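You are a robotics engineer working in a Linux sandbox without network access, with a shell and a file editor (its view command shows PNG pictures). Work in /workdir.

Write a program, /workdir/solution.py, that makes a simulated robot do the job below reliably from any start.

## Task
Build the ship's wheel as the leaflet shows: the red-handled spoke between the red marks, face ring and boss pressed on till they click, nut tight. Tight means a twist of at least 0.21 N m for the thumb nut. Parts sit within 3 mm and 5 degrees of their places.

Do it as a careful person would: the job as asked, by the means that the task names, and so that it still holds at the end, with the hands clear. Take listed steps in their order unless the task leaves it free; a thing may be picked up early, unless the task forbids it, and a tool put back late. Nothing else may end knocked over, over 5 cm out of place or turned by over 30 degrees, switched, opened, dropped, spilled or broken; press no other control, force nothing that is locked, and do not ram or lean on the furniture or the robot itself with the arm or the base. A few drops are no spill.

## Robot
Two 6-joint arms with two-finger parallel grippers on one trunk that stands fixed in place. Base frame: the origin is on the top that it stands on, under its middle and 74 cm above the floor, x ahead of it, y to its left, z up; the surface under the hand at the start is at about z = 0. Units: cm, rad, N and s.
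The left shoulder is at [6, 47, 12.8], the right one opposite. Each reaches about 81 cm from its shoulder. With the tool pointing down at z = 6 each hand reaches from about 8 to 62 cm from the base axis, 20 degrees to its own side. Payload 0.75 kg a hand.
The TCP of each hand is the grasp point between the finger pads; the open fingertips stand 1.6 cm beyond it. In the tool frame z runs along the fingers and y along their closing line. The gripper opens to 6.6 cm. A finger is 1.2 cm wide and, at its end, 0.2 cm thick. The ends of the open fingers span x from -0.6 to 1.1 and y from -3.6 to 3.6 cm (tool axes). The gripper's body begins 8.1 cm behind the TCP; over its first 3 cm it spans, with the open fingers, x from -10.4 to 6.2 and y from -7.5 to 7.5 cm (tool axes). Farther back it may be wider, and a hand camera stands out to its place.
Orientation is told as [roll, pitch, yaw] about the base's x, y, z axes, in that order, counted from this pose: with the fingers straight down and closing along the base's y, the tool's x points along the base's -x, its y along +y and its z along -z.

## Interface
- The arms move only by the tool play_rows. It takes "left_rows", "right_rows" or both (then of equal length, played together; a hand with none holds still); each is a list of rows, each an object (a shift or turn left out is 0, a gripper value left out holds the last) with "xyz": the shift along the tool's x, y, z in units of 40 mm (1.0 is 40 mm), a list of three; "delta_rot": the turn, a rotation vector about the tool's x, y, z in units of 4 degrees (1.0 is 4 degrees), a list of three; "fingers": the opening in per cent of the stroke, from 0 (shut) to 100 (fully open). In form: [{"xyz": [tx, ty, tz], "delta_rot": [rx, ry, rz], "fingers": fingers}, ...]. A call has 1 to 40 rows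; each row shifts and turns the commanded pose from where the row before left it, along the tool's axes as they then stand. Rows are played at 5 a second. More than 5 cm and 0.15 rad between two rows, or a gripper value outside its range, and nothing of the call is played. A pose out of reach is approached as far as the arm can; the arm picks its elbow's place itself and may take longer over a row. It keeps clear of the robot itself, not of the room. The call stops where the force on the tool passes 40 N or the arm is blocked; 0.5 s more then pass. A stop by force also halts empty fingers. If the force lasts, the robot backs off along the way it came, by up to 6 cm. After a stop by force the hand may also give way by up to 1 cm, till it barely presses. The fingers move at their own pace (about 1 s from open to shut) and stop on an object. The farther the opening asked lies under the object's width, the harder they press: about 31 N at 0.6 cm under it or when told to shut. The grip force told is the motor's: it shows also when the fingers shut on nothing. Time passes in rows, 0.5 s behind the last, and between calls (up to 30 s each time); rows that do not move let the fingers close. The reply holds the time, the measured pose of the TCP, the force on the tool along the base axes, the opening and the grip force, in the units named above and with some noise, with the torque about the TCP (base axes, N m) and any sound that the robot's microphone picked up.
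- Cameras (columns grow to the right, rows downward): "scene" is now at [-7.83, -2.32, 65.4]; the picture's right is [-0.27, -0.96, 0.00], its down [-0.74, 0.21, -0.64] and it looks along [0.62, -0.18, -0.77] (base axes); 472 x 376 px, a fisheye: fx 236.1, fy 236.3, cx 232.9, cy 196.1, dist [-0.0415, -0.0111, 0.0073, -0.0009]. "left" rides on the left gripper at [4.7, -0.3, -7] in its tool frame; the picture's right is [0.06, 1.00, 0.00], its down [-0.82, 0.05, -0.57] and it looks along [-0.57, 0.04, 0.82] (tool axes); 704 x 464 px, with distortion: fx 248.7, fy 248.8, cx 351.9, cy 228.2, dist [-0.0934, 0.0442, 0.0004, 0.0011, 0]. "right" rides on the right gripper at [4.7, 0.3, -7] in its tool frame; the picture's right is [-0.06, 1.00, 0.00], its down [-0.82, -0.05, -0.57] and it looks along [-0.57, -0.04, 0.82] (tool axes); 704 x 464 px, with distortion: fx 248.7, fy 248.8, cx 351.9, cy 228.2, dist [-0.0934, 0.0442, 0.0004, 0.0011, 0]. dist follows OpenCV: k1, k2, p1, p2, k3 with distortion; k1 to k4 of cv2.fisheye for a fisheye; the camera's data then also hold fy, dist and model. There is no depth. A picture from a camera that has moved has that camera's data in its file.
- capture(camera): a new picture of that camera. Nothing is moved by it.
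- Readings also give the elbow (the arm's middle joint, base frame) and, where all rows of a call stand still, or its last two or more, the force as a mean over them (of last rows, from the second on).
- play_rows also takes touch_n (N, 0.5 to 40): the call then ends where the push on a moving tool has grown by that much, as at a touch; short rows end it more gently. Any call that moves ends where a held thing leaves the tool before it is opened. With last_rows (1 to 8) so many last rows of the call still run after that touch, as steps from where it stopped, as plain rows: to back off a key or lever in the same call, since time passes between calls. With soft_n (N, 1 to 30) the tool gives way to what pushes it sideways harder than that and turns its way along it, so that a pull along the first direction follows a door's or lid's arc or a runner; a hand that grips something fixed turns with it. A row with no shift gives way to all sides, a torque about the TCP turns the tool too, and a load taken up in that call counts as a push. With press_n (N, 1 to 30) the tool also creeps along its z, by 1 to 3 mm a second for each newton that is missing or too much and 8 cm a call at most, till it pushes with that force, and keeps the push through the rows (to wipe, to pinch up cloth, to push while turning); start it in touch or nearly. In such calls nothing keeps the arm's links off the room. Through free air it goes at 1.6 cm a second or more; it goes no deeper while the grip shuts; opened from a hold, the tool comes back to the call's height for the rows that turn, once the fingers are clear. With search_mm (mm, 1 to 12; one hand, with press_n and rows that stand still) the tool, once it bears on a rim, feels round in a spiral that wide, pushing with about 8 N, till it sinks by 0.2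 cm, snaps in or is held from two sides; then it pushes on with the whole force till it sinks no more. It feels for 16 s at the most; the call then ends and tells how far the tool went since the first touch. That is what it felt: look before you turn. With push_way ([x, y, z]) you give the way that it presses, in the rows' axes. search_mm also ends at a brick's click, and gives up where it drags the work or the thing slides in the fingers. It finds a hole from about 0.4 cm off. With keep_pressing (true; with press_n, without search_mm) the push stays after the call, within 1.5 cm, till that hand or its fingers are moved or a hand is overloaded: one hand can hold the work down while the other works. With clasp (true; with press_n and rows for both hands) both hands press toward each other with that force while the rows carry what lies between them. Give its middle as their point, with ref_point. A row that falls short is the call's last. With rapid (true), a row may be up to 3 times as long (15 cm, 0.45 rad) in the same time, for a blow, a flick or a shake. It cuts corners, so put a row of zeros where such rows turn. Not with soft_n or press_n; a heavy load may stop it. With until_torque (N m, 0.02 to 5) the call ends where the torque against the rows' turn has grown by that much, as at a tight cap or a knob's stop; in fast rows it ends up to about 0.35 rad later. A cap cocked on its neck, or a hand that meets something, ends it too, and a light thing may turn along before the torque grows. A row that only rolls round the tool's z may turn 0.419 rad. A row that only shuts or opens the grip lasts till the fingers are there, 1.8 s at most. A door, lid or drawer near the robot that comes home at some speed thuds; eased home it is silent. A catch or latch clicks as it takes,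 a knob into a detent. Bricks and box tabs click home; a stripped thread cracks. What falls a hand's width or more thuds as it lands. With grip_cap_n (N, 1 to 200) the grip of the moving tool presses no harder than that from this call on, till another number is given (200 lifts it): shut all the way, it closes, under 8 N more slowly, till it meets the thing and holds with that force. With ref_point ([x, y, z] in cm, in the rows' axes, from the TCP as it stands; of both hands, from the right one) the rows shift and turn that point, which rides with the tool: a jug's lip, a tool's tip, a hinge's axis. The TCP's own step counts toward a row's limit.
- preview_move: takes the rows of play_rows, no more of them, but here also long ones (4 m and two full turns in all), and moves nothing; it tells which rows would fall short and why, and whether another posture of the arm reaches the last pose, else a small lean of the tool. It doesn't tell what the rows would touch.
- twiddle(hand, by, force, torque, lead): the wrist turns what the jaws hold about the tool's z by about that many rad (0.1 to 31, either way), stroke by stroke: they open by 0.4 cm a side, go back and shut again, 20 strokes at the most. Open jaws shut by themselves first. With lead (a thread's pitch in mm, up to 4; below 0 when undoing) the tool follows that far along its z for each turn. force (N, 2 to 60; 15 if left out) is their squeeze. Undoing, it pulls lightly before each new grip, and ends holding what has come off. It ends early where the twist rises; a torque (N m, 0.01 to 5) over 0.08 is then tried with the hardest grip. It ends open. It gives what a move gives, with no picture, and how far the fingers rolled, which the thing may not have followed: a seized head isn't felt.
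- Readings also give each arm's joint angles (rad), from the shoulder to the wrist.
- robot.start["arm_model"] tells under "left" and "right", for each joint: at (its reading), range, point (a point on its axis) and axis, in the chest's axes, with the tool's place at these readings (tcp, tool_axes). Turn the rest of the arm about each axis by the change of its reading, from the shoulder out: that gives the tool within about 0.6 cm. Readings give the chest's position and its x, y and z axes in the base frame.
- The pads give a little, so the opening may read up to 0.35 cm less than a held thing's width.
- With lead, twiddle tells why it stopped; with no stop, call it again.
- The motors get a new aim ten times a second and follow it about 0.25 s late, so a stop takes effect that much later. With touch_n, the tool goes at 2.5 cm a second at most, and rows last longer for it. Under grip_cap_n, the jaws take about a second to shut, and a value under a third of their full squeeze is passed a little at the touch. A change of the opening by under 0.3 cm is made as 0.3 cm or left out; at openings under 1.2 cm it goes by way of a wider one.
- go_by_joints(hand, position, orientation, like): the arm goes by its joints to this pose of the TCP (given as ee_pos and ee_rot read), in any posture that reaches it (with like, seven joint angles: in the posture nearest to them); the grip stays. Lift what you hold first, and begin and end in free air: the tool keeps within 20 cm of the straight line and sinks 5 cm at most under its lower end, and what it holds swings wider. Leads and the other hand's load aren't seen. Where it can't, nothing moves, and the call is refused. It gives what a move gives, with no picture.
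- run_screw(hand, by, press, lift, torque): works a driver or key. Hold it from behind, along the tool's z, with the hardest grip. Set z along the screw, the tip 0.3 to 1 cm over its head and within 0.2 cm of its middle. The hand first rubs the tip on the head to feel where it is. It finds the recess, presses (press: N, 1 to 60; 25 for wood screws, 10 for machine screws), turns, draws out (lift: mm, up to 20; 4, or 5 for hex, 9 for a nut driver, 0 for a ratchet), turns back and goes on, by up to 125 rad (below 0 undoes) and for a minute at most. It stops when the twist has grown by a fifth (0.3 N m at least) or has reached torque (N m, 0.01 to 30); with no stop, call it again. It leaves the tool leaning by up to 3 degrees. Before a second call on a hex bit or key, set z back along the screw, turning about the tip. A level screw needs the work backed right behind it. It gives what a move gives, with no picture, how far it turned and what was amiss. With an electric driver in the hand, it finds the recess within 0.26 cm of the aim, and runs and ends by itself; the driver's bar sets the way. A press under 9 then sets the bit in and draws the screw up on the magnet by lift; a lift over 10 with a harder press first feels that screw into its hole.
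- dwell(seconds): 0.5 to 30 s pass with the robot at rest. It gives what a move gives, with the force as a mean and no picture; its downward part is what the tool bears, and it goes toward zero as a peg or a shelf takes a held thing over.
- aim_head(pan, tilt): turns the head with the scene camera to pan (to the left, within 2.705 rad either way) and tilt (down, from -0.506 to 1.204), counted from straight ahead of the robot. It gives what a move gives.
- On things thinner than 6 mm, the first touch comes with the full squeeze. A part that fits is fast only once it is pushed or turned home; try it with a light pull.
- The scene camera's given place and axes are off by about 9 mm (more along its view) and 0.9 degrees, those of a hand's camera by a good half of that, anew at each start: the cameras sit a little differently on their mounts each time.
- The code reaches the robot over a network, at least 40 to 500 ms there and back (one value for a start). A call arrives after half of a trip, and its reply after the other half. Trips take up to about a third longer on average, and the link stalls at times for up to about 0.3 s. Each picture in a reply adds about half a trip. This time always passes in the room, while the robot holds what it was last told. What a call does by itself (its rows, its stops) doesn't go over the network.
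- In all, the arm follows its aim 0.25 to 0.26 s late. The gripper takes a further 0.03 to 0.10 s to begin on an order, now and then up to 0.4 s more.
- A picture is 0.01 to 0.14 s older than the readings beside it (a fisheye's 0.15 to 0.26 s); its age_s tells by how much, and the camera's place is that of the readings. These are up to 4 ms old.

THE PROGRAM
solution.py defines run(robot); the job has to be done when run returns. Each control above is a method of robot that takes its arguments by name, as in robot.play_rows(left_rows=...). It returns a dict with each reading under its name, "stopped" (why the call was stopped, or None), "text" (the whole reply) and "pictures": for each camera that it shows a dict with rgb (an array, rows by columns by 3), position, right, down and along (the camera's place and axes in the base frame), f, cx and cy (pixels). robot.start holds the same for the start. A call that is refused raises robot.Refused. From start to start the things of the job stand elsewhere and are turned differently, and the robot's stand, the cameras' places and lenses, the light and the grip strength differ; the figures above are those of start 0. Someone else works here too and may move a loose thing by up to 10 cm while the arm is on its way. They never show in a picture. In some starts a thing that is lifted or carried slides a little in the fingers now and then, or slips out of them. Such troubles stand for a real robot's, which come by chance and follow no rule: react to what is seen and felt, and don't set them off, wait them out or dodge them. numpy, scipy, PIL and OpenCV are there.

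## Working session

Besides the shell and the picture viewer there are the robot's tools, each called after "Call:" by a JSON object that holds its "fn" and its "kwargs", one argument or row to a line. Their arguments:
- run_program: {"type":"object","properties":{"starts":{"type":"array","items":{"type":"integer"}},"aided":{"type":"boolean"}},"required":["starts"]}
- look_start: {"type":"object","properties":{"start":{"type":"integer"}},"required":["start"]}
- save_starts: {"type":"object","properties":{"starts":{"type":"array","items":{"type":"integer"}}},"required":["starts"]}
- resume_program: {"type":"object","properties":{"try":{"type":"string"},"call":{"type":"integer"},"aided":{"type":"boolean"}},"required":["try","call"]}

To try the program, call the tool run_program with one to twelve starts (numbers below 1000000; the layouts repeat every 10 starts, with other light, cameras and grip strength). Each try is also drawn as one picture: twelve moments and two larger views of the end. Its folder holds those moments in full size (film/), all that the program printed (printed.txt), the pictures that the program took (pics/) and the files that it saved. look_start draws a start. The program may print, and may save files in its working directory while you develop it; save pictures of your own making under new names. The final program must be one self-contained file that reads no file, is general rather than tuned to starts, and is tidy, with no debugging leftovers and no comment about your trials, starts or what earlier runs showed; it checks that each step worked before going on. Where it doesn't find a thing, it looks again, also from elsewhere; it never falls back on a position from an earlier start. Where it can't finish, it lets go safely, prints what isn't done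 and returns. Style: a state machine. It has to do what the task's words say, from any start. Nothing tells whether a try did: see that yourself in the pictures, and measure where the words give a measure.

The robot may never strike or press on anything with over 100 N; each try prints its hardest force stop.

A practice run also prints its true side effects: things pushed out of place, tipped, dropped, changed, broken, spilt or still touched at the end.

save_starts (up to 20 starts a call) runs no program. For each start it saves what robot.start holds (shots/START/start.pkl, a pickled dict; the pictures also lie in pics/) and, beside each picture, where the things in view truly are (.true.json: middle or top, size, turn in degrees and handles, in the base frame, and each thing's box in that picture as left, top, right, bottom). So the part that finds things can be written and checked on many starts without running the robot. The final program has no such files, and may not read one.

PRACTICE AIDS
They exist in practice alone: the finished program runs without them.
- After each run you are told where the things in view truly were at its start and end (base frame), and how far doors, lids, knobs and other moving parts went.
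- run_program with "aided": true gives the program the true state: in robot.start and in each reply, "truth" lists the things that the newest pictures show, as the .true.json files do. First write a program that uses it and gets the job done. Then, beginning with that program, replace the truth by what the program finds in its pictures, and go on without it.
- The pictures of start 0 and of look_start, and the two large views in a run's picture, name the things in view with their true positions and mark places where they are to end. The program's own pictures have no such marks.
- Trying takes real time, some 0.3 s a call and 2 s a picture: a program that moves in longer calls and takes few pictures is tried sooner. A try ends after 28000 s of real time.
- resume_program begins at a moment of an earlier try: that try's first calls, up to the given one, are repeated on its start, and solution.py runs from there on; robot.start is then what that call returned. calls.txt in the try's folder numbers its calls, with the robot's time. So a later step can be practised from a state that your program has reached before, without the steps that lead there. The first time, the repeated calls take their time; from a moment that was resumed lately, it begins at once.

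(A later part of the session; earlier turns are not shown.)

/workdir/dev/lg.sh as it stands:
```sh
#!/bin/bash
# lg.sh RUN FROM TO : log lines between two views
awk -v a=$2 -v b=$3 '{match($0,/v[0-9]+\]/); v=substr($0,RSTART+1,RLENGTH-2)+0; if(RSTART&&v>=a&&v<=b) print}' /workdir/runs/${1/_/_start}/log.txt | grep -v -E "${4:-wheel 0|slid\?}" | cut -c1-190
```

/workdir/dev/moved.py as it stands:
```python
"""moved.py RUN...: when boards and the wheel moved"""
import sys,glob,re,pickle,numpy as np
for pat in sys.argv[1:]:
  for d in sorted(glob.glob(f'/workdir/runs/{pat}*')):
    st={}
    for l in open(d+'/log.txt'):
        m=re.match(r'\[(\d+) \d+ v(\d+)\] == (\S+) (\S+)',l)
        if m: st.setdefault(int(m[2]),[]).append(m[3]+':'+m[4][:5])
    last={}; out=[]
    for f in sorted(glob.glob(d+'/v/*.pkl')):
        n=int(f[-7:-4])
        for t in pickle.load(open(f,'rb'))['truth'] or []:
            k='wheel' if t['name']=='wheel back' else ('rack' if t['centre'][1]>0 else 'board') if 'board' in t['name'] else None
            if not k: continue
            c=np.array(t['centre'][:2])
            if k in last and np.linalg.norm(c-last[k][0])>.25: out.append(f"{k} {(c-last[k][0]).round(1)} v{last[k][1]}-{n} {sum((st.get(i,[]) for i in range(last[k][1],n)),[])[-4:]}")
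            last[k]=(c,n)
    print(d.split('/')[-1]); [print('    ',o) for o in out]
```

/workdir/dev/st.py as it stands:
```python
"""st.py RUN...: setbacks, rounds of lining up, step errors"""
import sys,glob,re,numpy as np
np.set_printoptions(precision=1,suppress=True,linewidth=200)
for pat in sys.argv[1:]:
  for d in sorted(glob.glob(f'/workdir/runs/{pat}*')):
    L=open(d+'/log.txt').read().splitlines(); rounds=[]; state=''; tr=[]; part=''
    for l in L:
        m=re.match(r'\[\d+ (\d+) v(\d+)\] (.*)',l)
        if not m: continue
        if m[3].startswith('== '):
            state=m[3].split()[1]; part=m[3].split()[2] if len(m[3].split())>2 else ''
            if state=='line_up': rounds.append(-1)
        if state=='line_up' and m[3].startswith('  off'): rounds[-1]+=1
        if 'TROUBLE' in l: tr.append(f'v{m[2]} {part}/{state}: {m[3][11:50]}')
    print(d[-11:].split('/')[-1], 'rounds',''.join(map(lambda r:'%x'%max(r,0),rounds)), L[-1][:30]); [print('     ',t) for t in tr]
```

Call:
{"fn": "run_program", "kwargs": {
  "starts": [20,38,39,41,43,44],
  "aided": true
}}

```text
start 20: the program ran to its end; ended at 1315 s after 1014 calls; force stops 0; side effects: none; picture: runs/025_start20/film.png
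truly, at the start (base frame, cm): wheel back middle [21.1, -0.9, 3.1], turned 152.0 degrees; red handled spoke middle [30.1, 30.9, 2.3], turned -87.0 degrees; spoke middle [30.3, 27.1, 2.3], turned -87.0 degrees; spoke middle [30.5, 23.3, 2.3], turned -87.0 degrees; spoke middle [29.2, 49.8, 2.3], turned -87.0 degrees; spoke middle [29.4, 46.0, 2.3], turned -87.0 degrees; spoke middle [29.5, 42.3, 2.3], turned -87.0 degrees; spoke middle [29.7, 38.5, 2.3], turned -87.0 degrees; spoke middle [29.9, 34.7, 2.3], turned -87.0 degrees; hub plate middle [28.6, -31.7, 1.4], turned -88.0 degrees; face ring middle [27.1, -30.9, 2.2], turned 16.0 degrees; thumb nut middle [33.8, -47.0, 1.4], turned -88.0 degrees; red boss middle [24.9, -49.0, 1.8], turned 179.0 degrees; leaflet middle [55.0, -2.3, 13.3], turned -91.0 degrees; wheel parts board middle [28.8, -35.7, 0.8], turned -88.0 degrees; wheel parts board middle [29.3, 36.6, 1.3], turned -87.0 degrees
truly, at the end (base frame, cm): wheel back middle [21.1, -1.1, 3.1], turned 152.0 degrees; red handled spoke middle [17.3, -8.0, 2.6], turned 152.0 degrees; spoke middle [14.2, 2.6, 2.6], turned 62.0 degrees; spoke middle [13.4, -3.4, 2.6], turned 107.0 degrees; spoke middle [24.8, 5.8, 2.6], turned -28.0 degrees; spoke middle [23.3, -8.6, 2.6], turned -163.0 degrees; spoke middle [28.0, -4.8, 2.6], turned -118.0 degrees; spoke middle [28.6, 1.2, 2.6], turned -73.0 degrees; spoke middle [18.8, 6.4, 2.6], turned 16.0 degrees; hub plate middle [21.1, -1.1, 3.9], turned -85.0 degrees; face ring middle [21.1, -1.1, 4.0], turned -29.0 degrees; thumb nut middle [21.1, -1.1, 4.8], turned -112.0 degrees; red boss middle [21.1, -1.1, 6.3], turned -179.0 degrees; wheel parts board middle [28.8, -35.7, 0.8], turned -88.0 degrees; wheel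 parts board middle [29.3, 36.6, 1.3], turned -87.0 degrees; leaflet middle [55.0, -2.3, 13.3], turned -91.0 degrees
truly, parts that move: left small pail handle turns from 0 (shut) to 266 (open) degrees: -0 at the start, -0 to -0 on the way, -0 at the end
Setback with the spoke: it can't be made out in the fingers.
Setback with the boss: it can't be lined up.
Setback with the boss: it can't be made out in the fingers.
Setback with the boss: it can't be made out in the fingers.
The wheel is built.

start 38: the program ran to its end; ended at 1311 s after 1019 calls; force stops 0; side effects: none; picture: runs/025_start38/film.png
truly, at the start (base frame, cm): wheel back middle [32.4, 2.8, 3.1], turned -35.0 degrees; red handled spoke middle [30.0, 30.1, 2.3], turned -100.0 degrees; spoke middle [29.4, 26.3, 2.3], turned -100.0 degrees; spoke middle [28.7, 22.6, 2.3], turned -100.0 degrees; spoke middle [33.4, 48.8, 2.3], turned -100.0 degrees; spoke middle [32.7, 45.0, 2.3], turned -100.0 degrees; spoke middle [32.0, 41.3, 2.3], turned -100.0 degrees; spoke middle [31.4, 37.5, 2.3], turned -100.0 degrees; spoke middle [30.7, 33.8, 2.3], turned -100.0 degrees; hub plate middle [30.9, -33.2, 1.4], turned -88.0 degrees; face ring middle [30.1, -28.7, 2.2], turned 74.0 degrees; thumb nut middle [35.9, -48.6, 1.4], turned -88.0 degrees; red boss middle [26.3, -47.2, 1.8], turned -174.0 degrees; wheel parts board middle [31.0, -37.2, 0.8], turned -88.0 degrees; leaflet middle [59.4, 2.6, 13.3], turned -94.0 degrees; wheel parts board middle [30.5, 35.9, 1.3], turned -100.0 degrees
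truly, at the end (base frame, cm): wheel back middle [32.4, 2.7, 3.1], turned -35.0 degrees; red handled spoke middle [36.9, 9.2, 2.6], turned -35.0 degrees; spoke middle [38.8, -1.7, 2.6], turned -125.0 degrees; spoke middle [40.1, 4.1, 2.6], turned -80.0 degrees; spoke middle [31.2, 10.5, 2.6], turned 9.0 degrees; spoke middle [26.1, 7.3, 2.6], turned 54.0 degrees; spoke middle [24.5, 1.4, 2.6], turned 99.0 degrees; spoke middle [27.8, -3.7, 2.6], turned 145.0 degrees; spoke middle [33.8, -5.0, 2.6], turned -170.0 degrees; hub plate middle [32.4, 2.7, 3.9], turned -60.0 degrees; face ring middle [32.4, 2.7, 4.0], turned 55.0 degrees; thumb nut middle [32.4, 2.7, 4.8], turned -56.0 degrees; red boss middle [32.4, 2.7, 6.3], turned -177.0 degrees; wheel parts board middle [30.5, 35.8, 1.3], turned -100.0 degrees; wheel parts board middle [31.0, -37.2, 0.8], turned -88.0 degrees
truly, parts that move: left small pail handle turns from 0 (shut) to 266 (open) degrees: -0 at the start, -0 to -0 on the way, -0 at the end
Setback with the boss: it has caught on something.
Setback with the boss: it can't be made out in the fingers.
Setback with the boss: it can't be made out in the fingers.
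The wheel is built.

start 39: the program ran to its end; ended at 1083 s after 930 calls; force stops 0; side effects: none; picture: runs/025_start39/film.png
truly, at the start (base frame, cm): wheel back middle [25.5, 0.2, 3.1], turned 33.0 degrees; red handled spoke middle [29.8, 32.6, 2.3], turned -102.0 degrees; spoke middle [29.0, 28.8, 2.3], turned -102.0 degrees; spoke middle [28.2, 25.1, 2.3], turned -102.0 degrees; spoke middle [33.7, 51.1, 2.3], turned -102.0 degrees; spoke middle [32.9, 47.4, 2.3], turned -102.0 degrees; spoke middle [32.2, 43.7, 2.3], turned -102.0 degrees; spoke middle [31.4, 40.0, 2.3], turned -102.0 degrees; spoke middle [30.6, 36.3, 2.3], turned -102.0 degrees; hub plate middle [29.2, -32.1, 1.4], turned -89.0 degrees; face ring middle [28.7, -33.0, 2.2], turned -3.0 degrees; thumb nut middle [34.0, -47.6, 1.4], turned -89.0 degrees; red boss middle [25.0, -47.7, 1.8], turned -89.0 degrees; leaflet middle [59.9, 7.2, 13.3], turned -87.0 degrees; wheel parts board middle [29.3, -36.1, 0.8], turned -89.0 degrees; wheel parts board middle [30.4, 38.3, 1.3], turned -102.0 degrees
truly, at the end (base frame, cm): wheel back middle [25.5, 0.1, 3.1], turned 33.0 degrees; red handled spoke middle [21.2, 6.6, 2.6], turned 33.0 degrees; spoke middle [27.2, 7.8, 2.6], turned -12.0 degrees; spoke middle [29.7, -6.6, 2.6], turned -147.0 degrees; spoke middle [33.1, -1.7, 2.6], turned -102.0 degrees; spoke middle [17.8, 1.8, 2.6], turned 77.0 degrees; spoke middle [18.9, -4.1, 2.6], turned 123.0 degrees; spoke middle [23.8, -7.5, 2.6], turned 168.0 degrees; spoke middle [32.1, 4.3, 2.6], turned -57.0 degrees; hub plate middle [25.4, 0.1, 3.9], turned -86.0 degrees; face ring middle [25.5, 0.1, 4.0], turned -58.0 degrees; thumb nut middle [25.5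, 0.1, 4.8], turned -114.0 degrees; red boss middle [25.5, 0.1, 6.3], turned -55.0 degrees; wheel parts board middle [29.3, -36.1, 0.8], turned -89.0 degrees; wheel parts board middle [30.4, 38.3, 1.3], turned -102.0 degrees; leaflet middle [59.9, 7.2, 13.3], turned -87.0 degrees
truly, parts that move: left small pail handle turns from 0 (shut) to 266 (open) degrees: -0 at the start, -0 to -0 on the way, -0 at the end
Setback with the spoke: it is out of reach.
Setback with the spoke: it can't be made out in the fingers.
The wheel is built.

start 41: the program ran to its end; ended at 1138 s after 897 calls; force stops 0; side effects: none; picture: runs/025_start41/film.png
truly, at the start (base frame, cm): wheel back middle [24.8, 1.0, 3.1], turned 76.0 degrees; red handled spoke middle [37.0, 30.9, 2.3], turned -91.0 degrees; spoke middle [37.0, 27.1, 2.3], turned -91.0 degrees; spoke middle [36.9, 23.3, 2.3], turned -91.0 degrees; spoke middle [37.4, 49.9, 2.3], turned -91.0 degrees; spoke middle [37.3, 46.1, 2.3], turned -91.0 degrees; spoke middle [37.3, 42.3, 2.3], turned -91.0 degrees; spoke middle [37.2, 38.5, 2.3], turned -91.0 degrees; spoke middle [37.1, 34.7, 2.3], turned -91.0 degrees; hub plate middle [31.7, -29.7, 1.4], turned -92.0 degrees; face ring middle [31.7, -29.7, 2.2], turned -92.0 degrees; thumb nut middle [35.6, -46.4, 1.4], turned 76.0 degrees; red boss middle [28.2, -45.6, 1.8], turned -32.0 degrees; wheel parts board middle [36.6, 36.7, 1.3], turned -91.0 degrees; wheel parts board middle [31.6, -33.7, 0.8], turned -92.0 degrees; leaflet middle [58.9, -8.4, 13.3], turned -86.0 degrees
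truly, at the end (base frame, cm): wheel back middle [24.8, 0.8, 3.1], turned 76.0 degrees; red handled spoke middle [17.1, 2.7, 2.6], turned 76.0 degrees; spoke middle [31.5, 5.0, 2.6], turned -59.0 degrees; spoke middle [20.7, 7.6, 2.6], turned 31.0 degrees; spoke middle [26.7, 8.6, 2.6], turned -14.0 degrees; spoke middle [18.1, -3.2, 2.6], turned 122.0 degrees; spoke middle [22.9, -6.8, 2.6], turned 166.0 degrees; spoke middle [28.9, -5.9, 2.6], turned -148.0 degrees; spoke middle [32.4, -1.0, 2.6], turned -104.0 degrees; hub plate middle [24.8, 0.8, 3.9], turned -73.0 degrees; face ring middle [24.8, 0.8, 4.0], turned -104.0 degrees; thumb nut middle [24.8, 0.8, 4.8], turned 63.0 degrees; red boss middle [24.8, 0.8, 6.3], turned -15.0 degrees; wheel parts board middle [31.6, -33.7, 0.8], turned -92.0 degrees; wheel parts board middle [36.6, 36.7, 1.3], turned -91.0 degrees; leaflet middle [58.9, -8.4, 13.3], turned -86.0 degrees
truly, parts that move: left small pail handle turns from 0 (shut) to 266 (open) degrees: -0 at the start, -0 to -0 on the way, -0 at the end
The wheel is built.

start 43: the program ran to its end; ended at 1096 s after 918 calls; force stops 0; side effects: none; picture: runs/025_start43/film.png
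truly, at the start (base frame, cm): wheel back middle [24.2, 0.2, 3.1], turned 138.0 degrees; red handled spoke middle [34.7, 27.6, 2.3], turned -81.0 degrees; spoke middle [35.2, 23.8, 2.3], turned -81.0 degrees; spoke middle [35.8, 20.0, 2.3], turned -81.0 degrees; spoke middle [31.8, 46.3, 2.3], turned -81.0 degrees; spoke middle [32.4, 42.6, 2.3], turned -81.0 degrees; spoke middle [33.0, 38.8, 2.3], turned -81.0 degrees; spoke middle [33.5, 35.1, 2.3], turned -81.0 degrees; spoke middle [34.1, 31.3, 2.3], turned -81.0 degrees; hub plate middle [20.1, -49.1, 1.4], turned 93.0 degrees; face ring middle [30.7, -27.6, 2.2], turned 91.0 degrees; thumb nut middle [35.2, -46.1, 1.4], turned -92.0 degrees; red boss middle [26.2, -45.8, 1.8], turned -92.0 degrees; wheel parts board middle [31.1, -34.5, 0.8], turned -92.0 degrees; leaflet middle [61.2, 8.3, 13.3], turned -91.0 degrees; wheel parts board middle [33.3, 33.2, 1.3], turned -81.0 degrees
truly, at the end (base frame, cm): wheel back middle [24.1, -0.2, 3.1], turned 138.0 degrees; red handled spoke middle [18.8, -6.1, 2.6], turned 138.0 degrees; spoke middle [29.4, 5.6, 2.6], turned -42.0 degrees; spoke middle [16.1, -0.6, 2.6], turned 93.0 degrees; spoke middle [29.9, -5.5, 2.6], turned -132.0 degrees; spoke middle [24.5, -8.1, 2.6], turned -177.0 degrees; spoke middle [32.0, 0.2, 2.6], turned -87.0 degrees; spoke middle [23.7, 7.7, 2.6], turned 3.0 degrees; spoke middle [18.3, 5.1, 2.6], turned 48.0 degrees; hub plate middle [24.1, -0.3, 3.9], turned 111.0 degrees; face ring middle [24.1, -0.2, 4.0], turned 47.0 degrees; thumb nut middle [24.1, -0.2, 4.8], turned -92.0 degrees; red boss middle [24.1, -0.2, 6.3], turned -76.0 degrees; wheel parts board middle [31.1, -34.5, 0.8], turned -92.0 degrees; wheel parts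 board middle [33.3, 33.0, 1.3], turned -81.0 degrees; leaflet middle [61.2, 8.3, 13.3], turned -91.0 degrees
truly, parts that move: left small pail handle turns from 0 (shut) to 266 (open) degrees: -0 at the start, -0 to -0 on the way, -0 at the end
The wheel is built.

start 44: the program ran to its end; ended at 864 s after 711 calls; force stops 0; side effects: none; picture: runs/025_start44/film.png
truly, at the start (base frame, cm): wheel back middle [25.2, 8.2, 3.1], turned 86.0 degrees; red handled spoke middle [30.3, 31.1, 2.3], turned -90.0 degrees; spoke middle [30.3, 27.3, 2.3], turned -90.0 degrees; spoke middle [30.3, 23.5, 2.3], turned -90.0 degrees; spoke middle [30.4, 50.1, 2.3], turned -90.0 degrees; spoke middle [30.4, 46.3, 2.3], turned -90.0 degrees; spoke middle [30.4, 42.5, 2.3], turned -90.0 degrees; spoke middle [30.3, 38.7, 2.3], turned -90.0 degrees; spoke middle [30.3, 34.9, 2.3], turned -90.0 degrees; hub plate middle [32.1, -21.4, 1.4], turned -82.0 degrees; face ring middle [32.1, -21.4, 2.2], turned -82.0 degrees; thumb nut middle [39.6, -38.9, 1.4], turned 140.0 degrees; red boss middle [32.0, -38.7, 1.8], turned 98.0 degrees; wheel parts board middle [32.7, -25.3, 0.8], turned -82.0 degrees; wheel parts board middle [29.8, 36.9, 1.3], turned -90.0 degrees; leaflet middle [60.3, 5.8, 13.3], turned -93.0 degrees
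truly, at the end (base frame, cm): wheel back middle [18.2, 10.8, 3.1], turned 87.0 degrees; red handled spoke middle [10.4, 11.3, 2.6], turned 87.0 degrees; spoke middle [13.0, 16.7, 2.6], turned 42.0 degrees; spoke middle [18.6, 18.7, 2.6], turned -2.0 degrees; spoke middle [26.1, 10.5, 2.6], turned -93.0 degrees; spoke middle [17.8, 2.9, 2.6], turned 177.0 degrees; spoke middle [23.5, 5.0, 2.6], turned -138.0 degrees; spoke middle [12.4, 5.6, 2.6], turned 132.0 degrees; spoke middle [24.0, 16.1, 2.6], turned -48.0 degrees; hub plate middle [32.1, -21.4, 1.4], turned -82.0 degrees; face ring middle [32.1, -21.4, 2.2], turned -82.0 degrees; thumb nut middle [39.6, -38.9, 1.4], turned 140.0 degrees; red boss middle [32.0, -38.7, 1.8], turned 98.0 degrees; wheel parts board middle [29.8, 36.8, 1.3], turned -90.0 degrees; wheel parts board middle [32.7, -25.3, 0.8], turned -82.0 degrees
Setback with the red-handled spoke: the sightings of the wheel don't agree.
Setback with the red-handled spoke: the sightings of the wheel don't agree.
Setback with the face ring: it is out of reach.
Setback with the face ring: it is out of reach.
Setback with the face ring: it is out of reach.
Setback with the face ring: it is out of reach.
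Setback with the face ring: it is out of reach.
Setback with the face ring: it is out of reach.
Setback with the face ring: it is out of reach.
Setback with the face ring: it is out of reach.
Setback with the face ring: it is out of reach.
Setback with the face ring: it is out of reach.
Setback with the face ring: it is out of reach.
Setback with the face ring: it is out of reach.
Not done: face ring, hub plate, thumb nut, boss.
```

```bash
cd /workdir && export OMP_NUM_THREADS=1 OPENBLAS_NUM_THREADS=1; python3 dev/st.py 025 | grep -v "face/plan"; python3 dev/moved.py 025_start44; dev/lg.sh 025_44 1 26 'truth' | cut -c1-110 | grep -v calibration
```

```text
025_start20 rounds 111112111233a003 [1007 1305 v137] == finish bos
      v37 spoke/lower: it can't be made out in the fingers
      v126 boss/line_up: it can't be lined up
      v127 boss/line_up: it can't be made out in the fingers
      v128 boss/line_up: it can't be made out in the fingers
025_start38 rounds 112111113411004 [1012 1301 v135] == finish bos
      v123 boss/lower: it has caught on something
      v124 boss/line_up: it can't be made out in the fingers
      v125 boss/line_up: it can't be made out in the fingers
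025_start39 rounds 1122111131112 [923 1075 v123] == finish boss
      v45 spoke/plan_grasp: it is out of reach
      v64 spoke/lower: it can't be made out in the fingers
025_start41 rounds 121112211112 [890 1128 v117] == finish boss
025_start43 rounds 222221122111 [911 1087 v120] == finish boss
025_start44 rounds 12111112 [705 855 v97] == give_up face 
      v7 red-handled/calibrate: the sightings of the wheel don't agree
      v21 red-handled/calibrate: the sightings of the wheel don't agree
025_start44
     wheel [-7.   2.6] v4-5 []
[17 24 v3] sighting right 0.906 0.0 [24.909  8.363  0.   ]
[22 32 v4] sighting right 0.867 0.055 [25.079  8.39  -0.049]
[27 39 v5] sighting right 0.869 7.291 [-0.707 11.609 -0.015]
[35 52 v6] sighting right 0.884 3.756 [-1.81  11.745  0.063]
[42 62 v7] sighting right 0.865 7.337 [-1.993 11.68  -0.04 ]
[42 62 v7] !! TROUBLE the sightings of the wheel don't agree
[43 62 v7] == recover red-handled spoke 12 right
[46 68 v7] == find_wheel red-handled spoke 12 right
[55 79 v7] == calibrate red-handled spoke 12 right
[64 93 v10] sighting right 0.899 0.001 [17.907 10.917 -0.001]
[69 101 v11] sighting right 0.873 0.024 [18.167 11.071  0.016]
[75 109 v12] sighting right 0.888 0.035 [18.117 11.076  0.028]
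[84 122 v13] sighting right 0.811 0.073 [18.217 11.092  0.071]
[92 132 v14] sighting right 0.897 0.096 [18.148 11.071 -0.036]
[92 132 v14] == calibrate red-handled spoke 12 right
[107 155 v17] sighting left 0.0 0 [43.293  7.52   0.   ]
[112 162 v18] sighting left 0.0 0 [43.293  7.52   0.   ]
[118 170 v19] sighting left 0.0 0 [43.293  7.52   0.   ]
[127 185 v20] sighting left 0.194 0 [43.293  7.52   0.   ]
[135 195 v21] sighting left 0.151 0 [43.293  7.52   0.   ]
[135 195 v21] !! TROUBLE the sightings of the wheel don't agree
[136 195 v21] == recover red-handled spoke 12 left
[139 199 v21] == find_wheel red-handled spoke 12 left
[148 209 v21] == calibrate red-handled spoke 12 left
[157 221 v24] sighting left 0.867 0.002 [19.173 11.266  0.002]
[162 229 v25] sighting left 0.873 0.018 [19.116 11.103  0.015]
[168 237 v26] sighting left 0.94 0.027 [19.079 11.114  0.012]
```

```bash
cd /workdir && n=$(grep -n "== grip boss" runs/025_start20/log.txt | head -1 | cut -d: -f1); tail -n +$((n-3)) runs/025_start20/log.txt | grep -v -E "wheel 0|truth" | head -48 | cut -c1-130
```

```text
[853 1126 v113] == approach boss 1 right
[860 1138 v114] lying 1.0 64 [ 25.794 -48.463   0.625] [ 4.7  3.4  5.9 -0.  -0.  -0. ]
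[863 1141 v115] lying 1.0 64 [ 25.783 -48.531   0.583] [-0.4 -0.5 -0.4  0.  -0.  -0. ]
[863 1141 v115] == grip boss 1 right
[872 1151 v115] gripped 2.48 [ 0.3  0.  -0.1 -0.2 -0.1  0.1]
[875 1154 v115] == carry boss 1 right
[882 1164 v115] == line_up boss 1 right
[883 1164 v116]   slid? 0.762 0.919 [-1.9 -0.   4.7 -0.   0.   0. ]
[883 1164 v116] held 0.762 42 [ 1.2 -0.  -0.1 -0.2 -0.1  0.1]
[883 1164 v116]   off [-1.4  0.1 49.  -0.1 -0.1  0. ] T[0.0, 0.0, 11.6] -149/0
[887 1168 v117]   slid? 0.61 0.667 [-1.   0.1  2.7  0.  -0.   0. ]
[887 1168 v117] held 0.61 41 [ 0.7 -0.1 -0.  -0.2 -0.1  0.1]
[887 1168 v117]   off [ 0.4  1.6 11.2  0.4 -0.3  0. ] T[0.0, -0.2, 7.9] -149/0
[890 1171 v118]   slid? 0.585 0.615 [ -7.2   0.7 -11.1  -0.    0.    0. ]
[890 1171 v118] held 0.615 52 [ -6.5   0.5 -11.1  -0.2  -0.1   0.1]
[890 1171 v118]   off [ 6.1 -0.7  4.4 -0.   0.1  0. ] T[0.0, 0.0, 8.4] -149/0
[893 1173 v119]   slid? 0.192 0.803 [-4.3  1.5 -6.1 -0.  -0.  -0. ]
[893 1173 v119] held 0.803 61 [-11.    2.  -17.2  -0.2  -0.1   0.1]
[893 1173 v119]   off [ 5.1 -0.4  3.8  0.  -0.4  0. ] T[0.4, 0.4, 8.9] -149/0
[896 1176 v120]   slid? 0.164 0.797 [-4.5  0.2 -6.8 -0.  -0.  -0. ]
[896 1176 v120] held 0.797 64 [-15.5   2.2 -24.1  -0.2  -0.1   0.1]
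[896 1176 v120]   off [ 4.7 -0.4  4.4  0.1 -0.   0. ] T[0.7, 0.8, 9.6] -149/0
[899 1179 v121]   slid? 0.141 1.0 [-4.7  0.5 -6.5  0.  -0.   0. ]
[899 1179 v121] held 1.0 64 [-19.9   2.6 -30.5  -0.2  -0.1   0.1]
[899 1179 v121]   off [ 4.1 -0.4  5.3 -0.   0.1  0. ] T[1.0, 1.2, 10.3] -149/0
[902 1181 v122]   slid? 0.203 0.859 [-4.8  0.8 -5.3  0.  -0.   0. ]
[902 1181 v122] held 0.859 64 [-23.6   3.4 -35.8  -0.2  -0.1   0.1]
[902 1181 v122]   off [ 3.7 -0.3  6.7 -0.1  0.   0. ] T[1.2, 1.5, 11.0] -149/0
[905 1184 v123]   slid? 0.406 0.891 [-0.   0.1 -4.7 -0.  -0.  -0. ]
[905 1184 v123] held 0.891 64 [-26.2   3.4 -40.5  -0.2  -0.1   0.1]
[905 1184 v123]   off [ 3.  -0.2  6.7 -0.   0.   0. ] T[1.4, 1.8, 11.5] -149/0
[908 1187 v124]   slid? 0.203 0.953 [-1.9 -0.5 -4.2 -0.  -0.   0. ]
[908 1187 v124] held 0.953 64 [-29.3   2.9 -44.7  -0.2  -0.1   0.1]
[908 1187 v124]   off [ 2.7 -0.2  7.5 -0.   0.   0. ] T[1.5, 2.1, 12.0] -149/0
[911 1189 v125]   slid? 0.578 1.0 [ 0.   0.1 -3.3 -0.  -0.   0. ]
[911 1189 v125] held 1.0 64 [-31.4   3.  -48.   -0.2  -0.1   0.1]
[911 1189 v125]   off [ 2.5 -0.2  8.2 -0.  -0.   0. ] T[1.6, 2.3, 12.4] -149/0
[914 1192 v126] held 0.859 64 [-33.8   3.1 -48.1  -0.2  -0.1   0.1]
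[914 1192 v126]   off [ 2.7 -0.3 10.7  0.   0.   0. ] T[1.8, 2.5, 12.6] -149/0
[914 1192 v126] !! TROUBLE it can't be lined up
[915 1192 v126] == recover boss 1 right
[916 1194 v126] == carry boss 1 right
[920 1199 v126] == line_up boss 1 right
[921 1199 v127]   slid? 0.234 0.297 [ 14.4 -17.1   8.1   0.   -0.    0. ]
[921 1199 v127] held 0.234 64 [-35.7   3.2 -48.1  -0.2  -0.1   0.1]
[921 1199 v127] !! TROUBLE it can't be made out in the fingers
[922 1199 v127] == recover boss 1 right
[923 1201 v127] == carry boss 1 right
```

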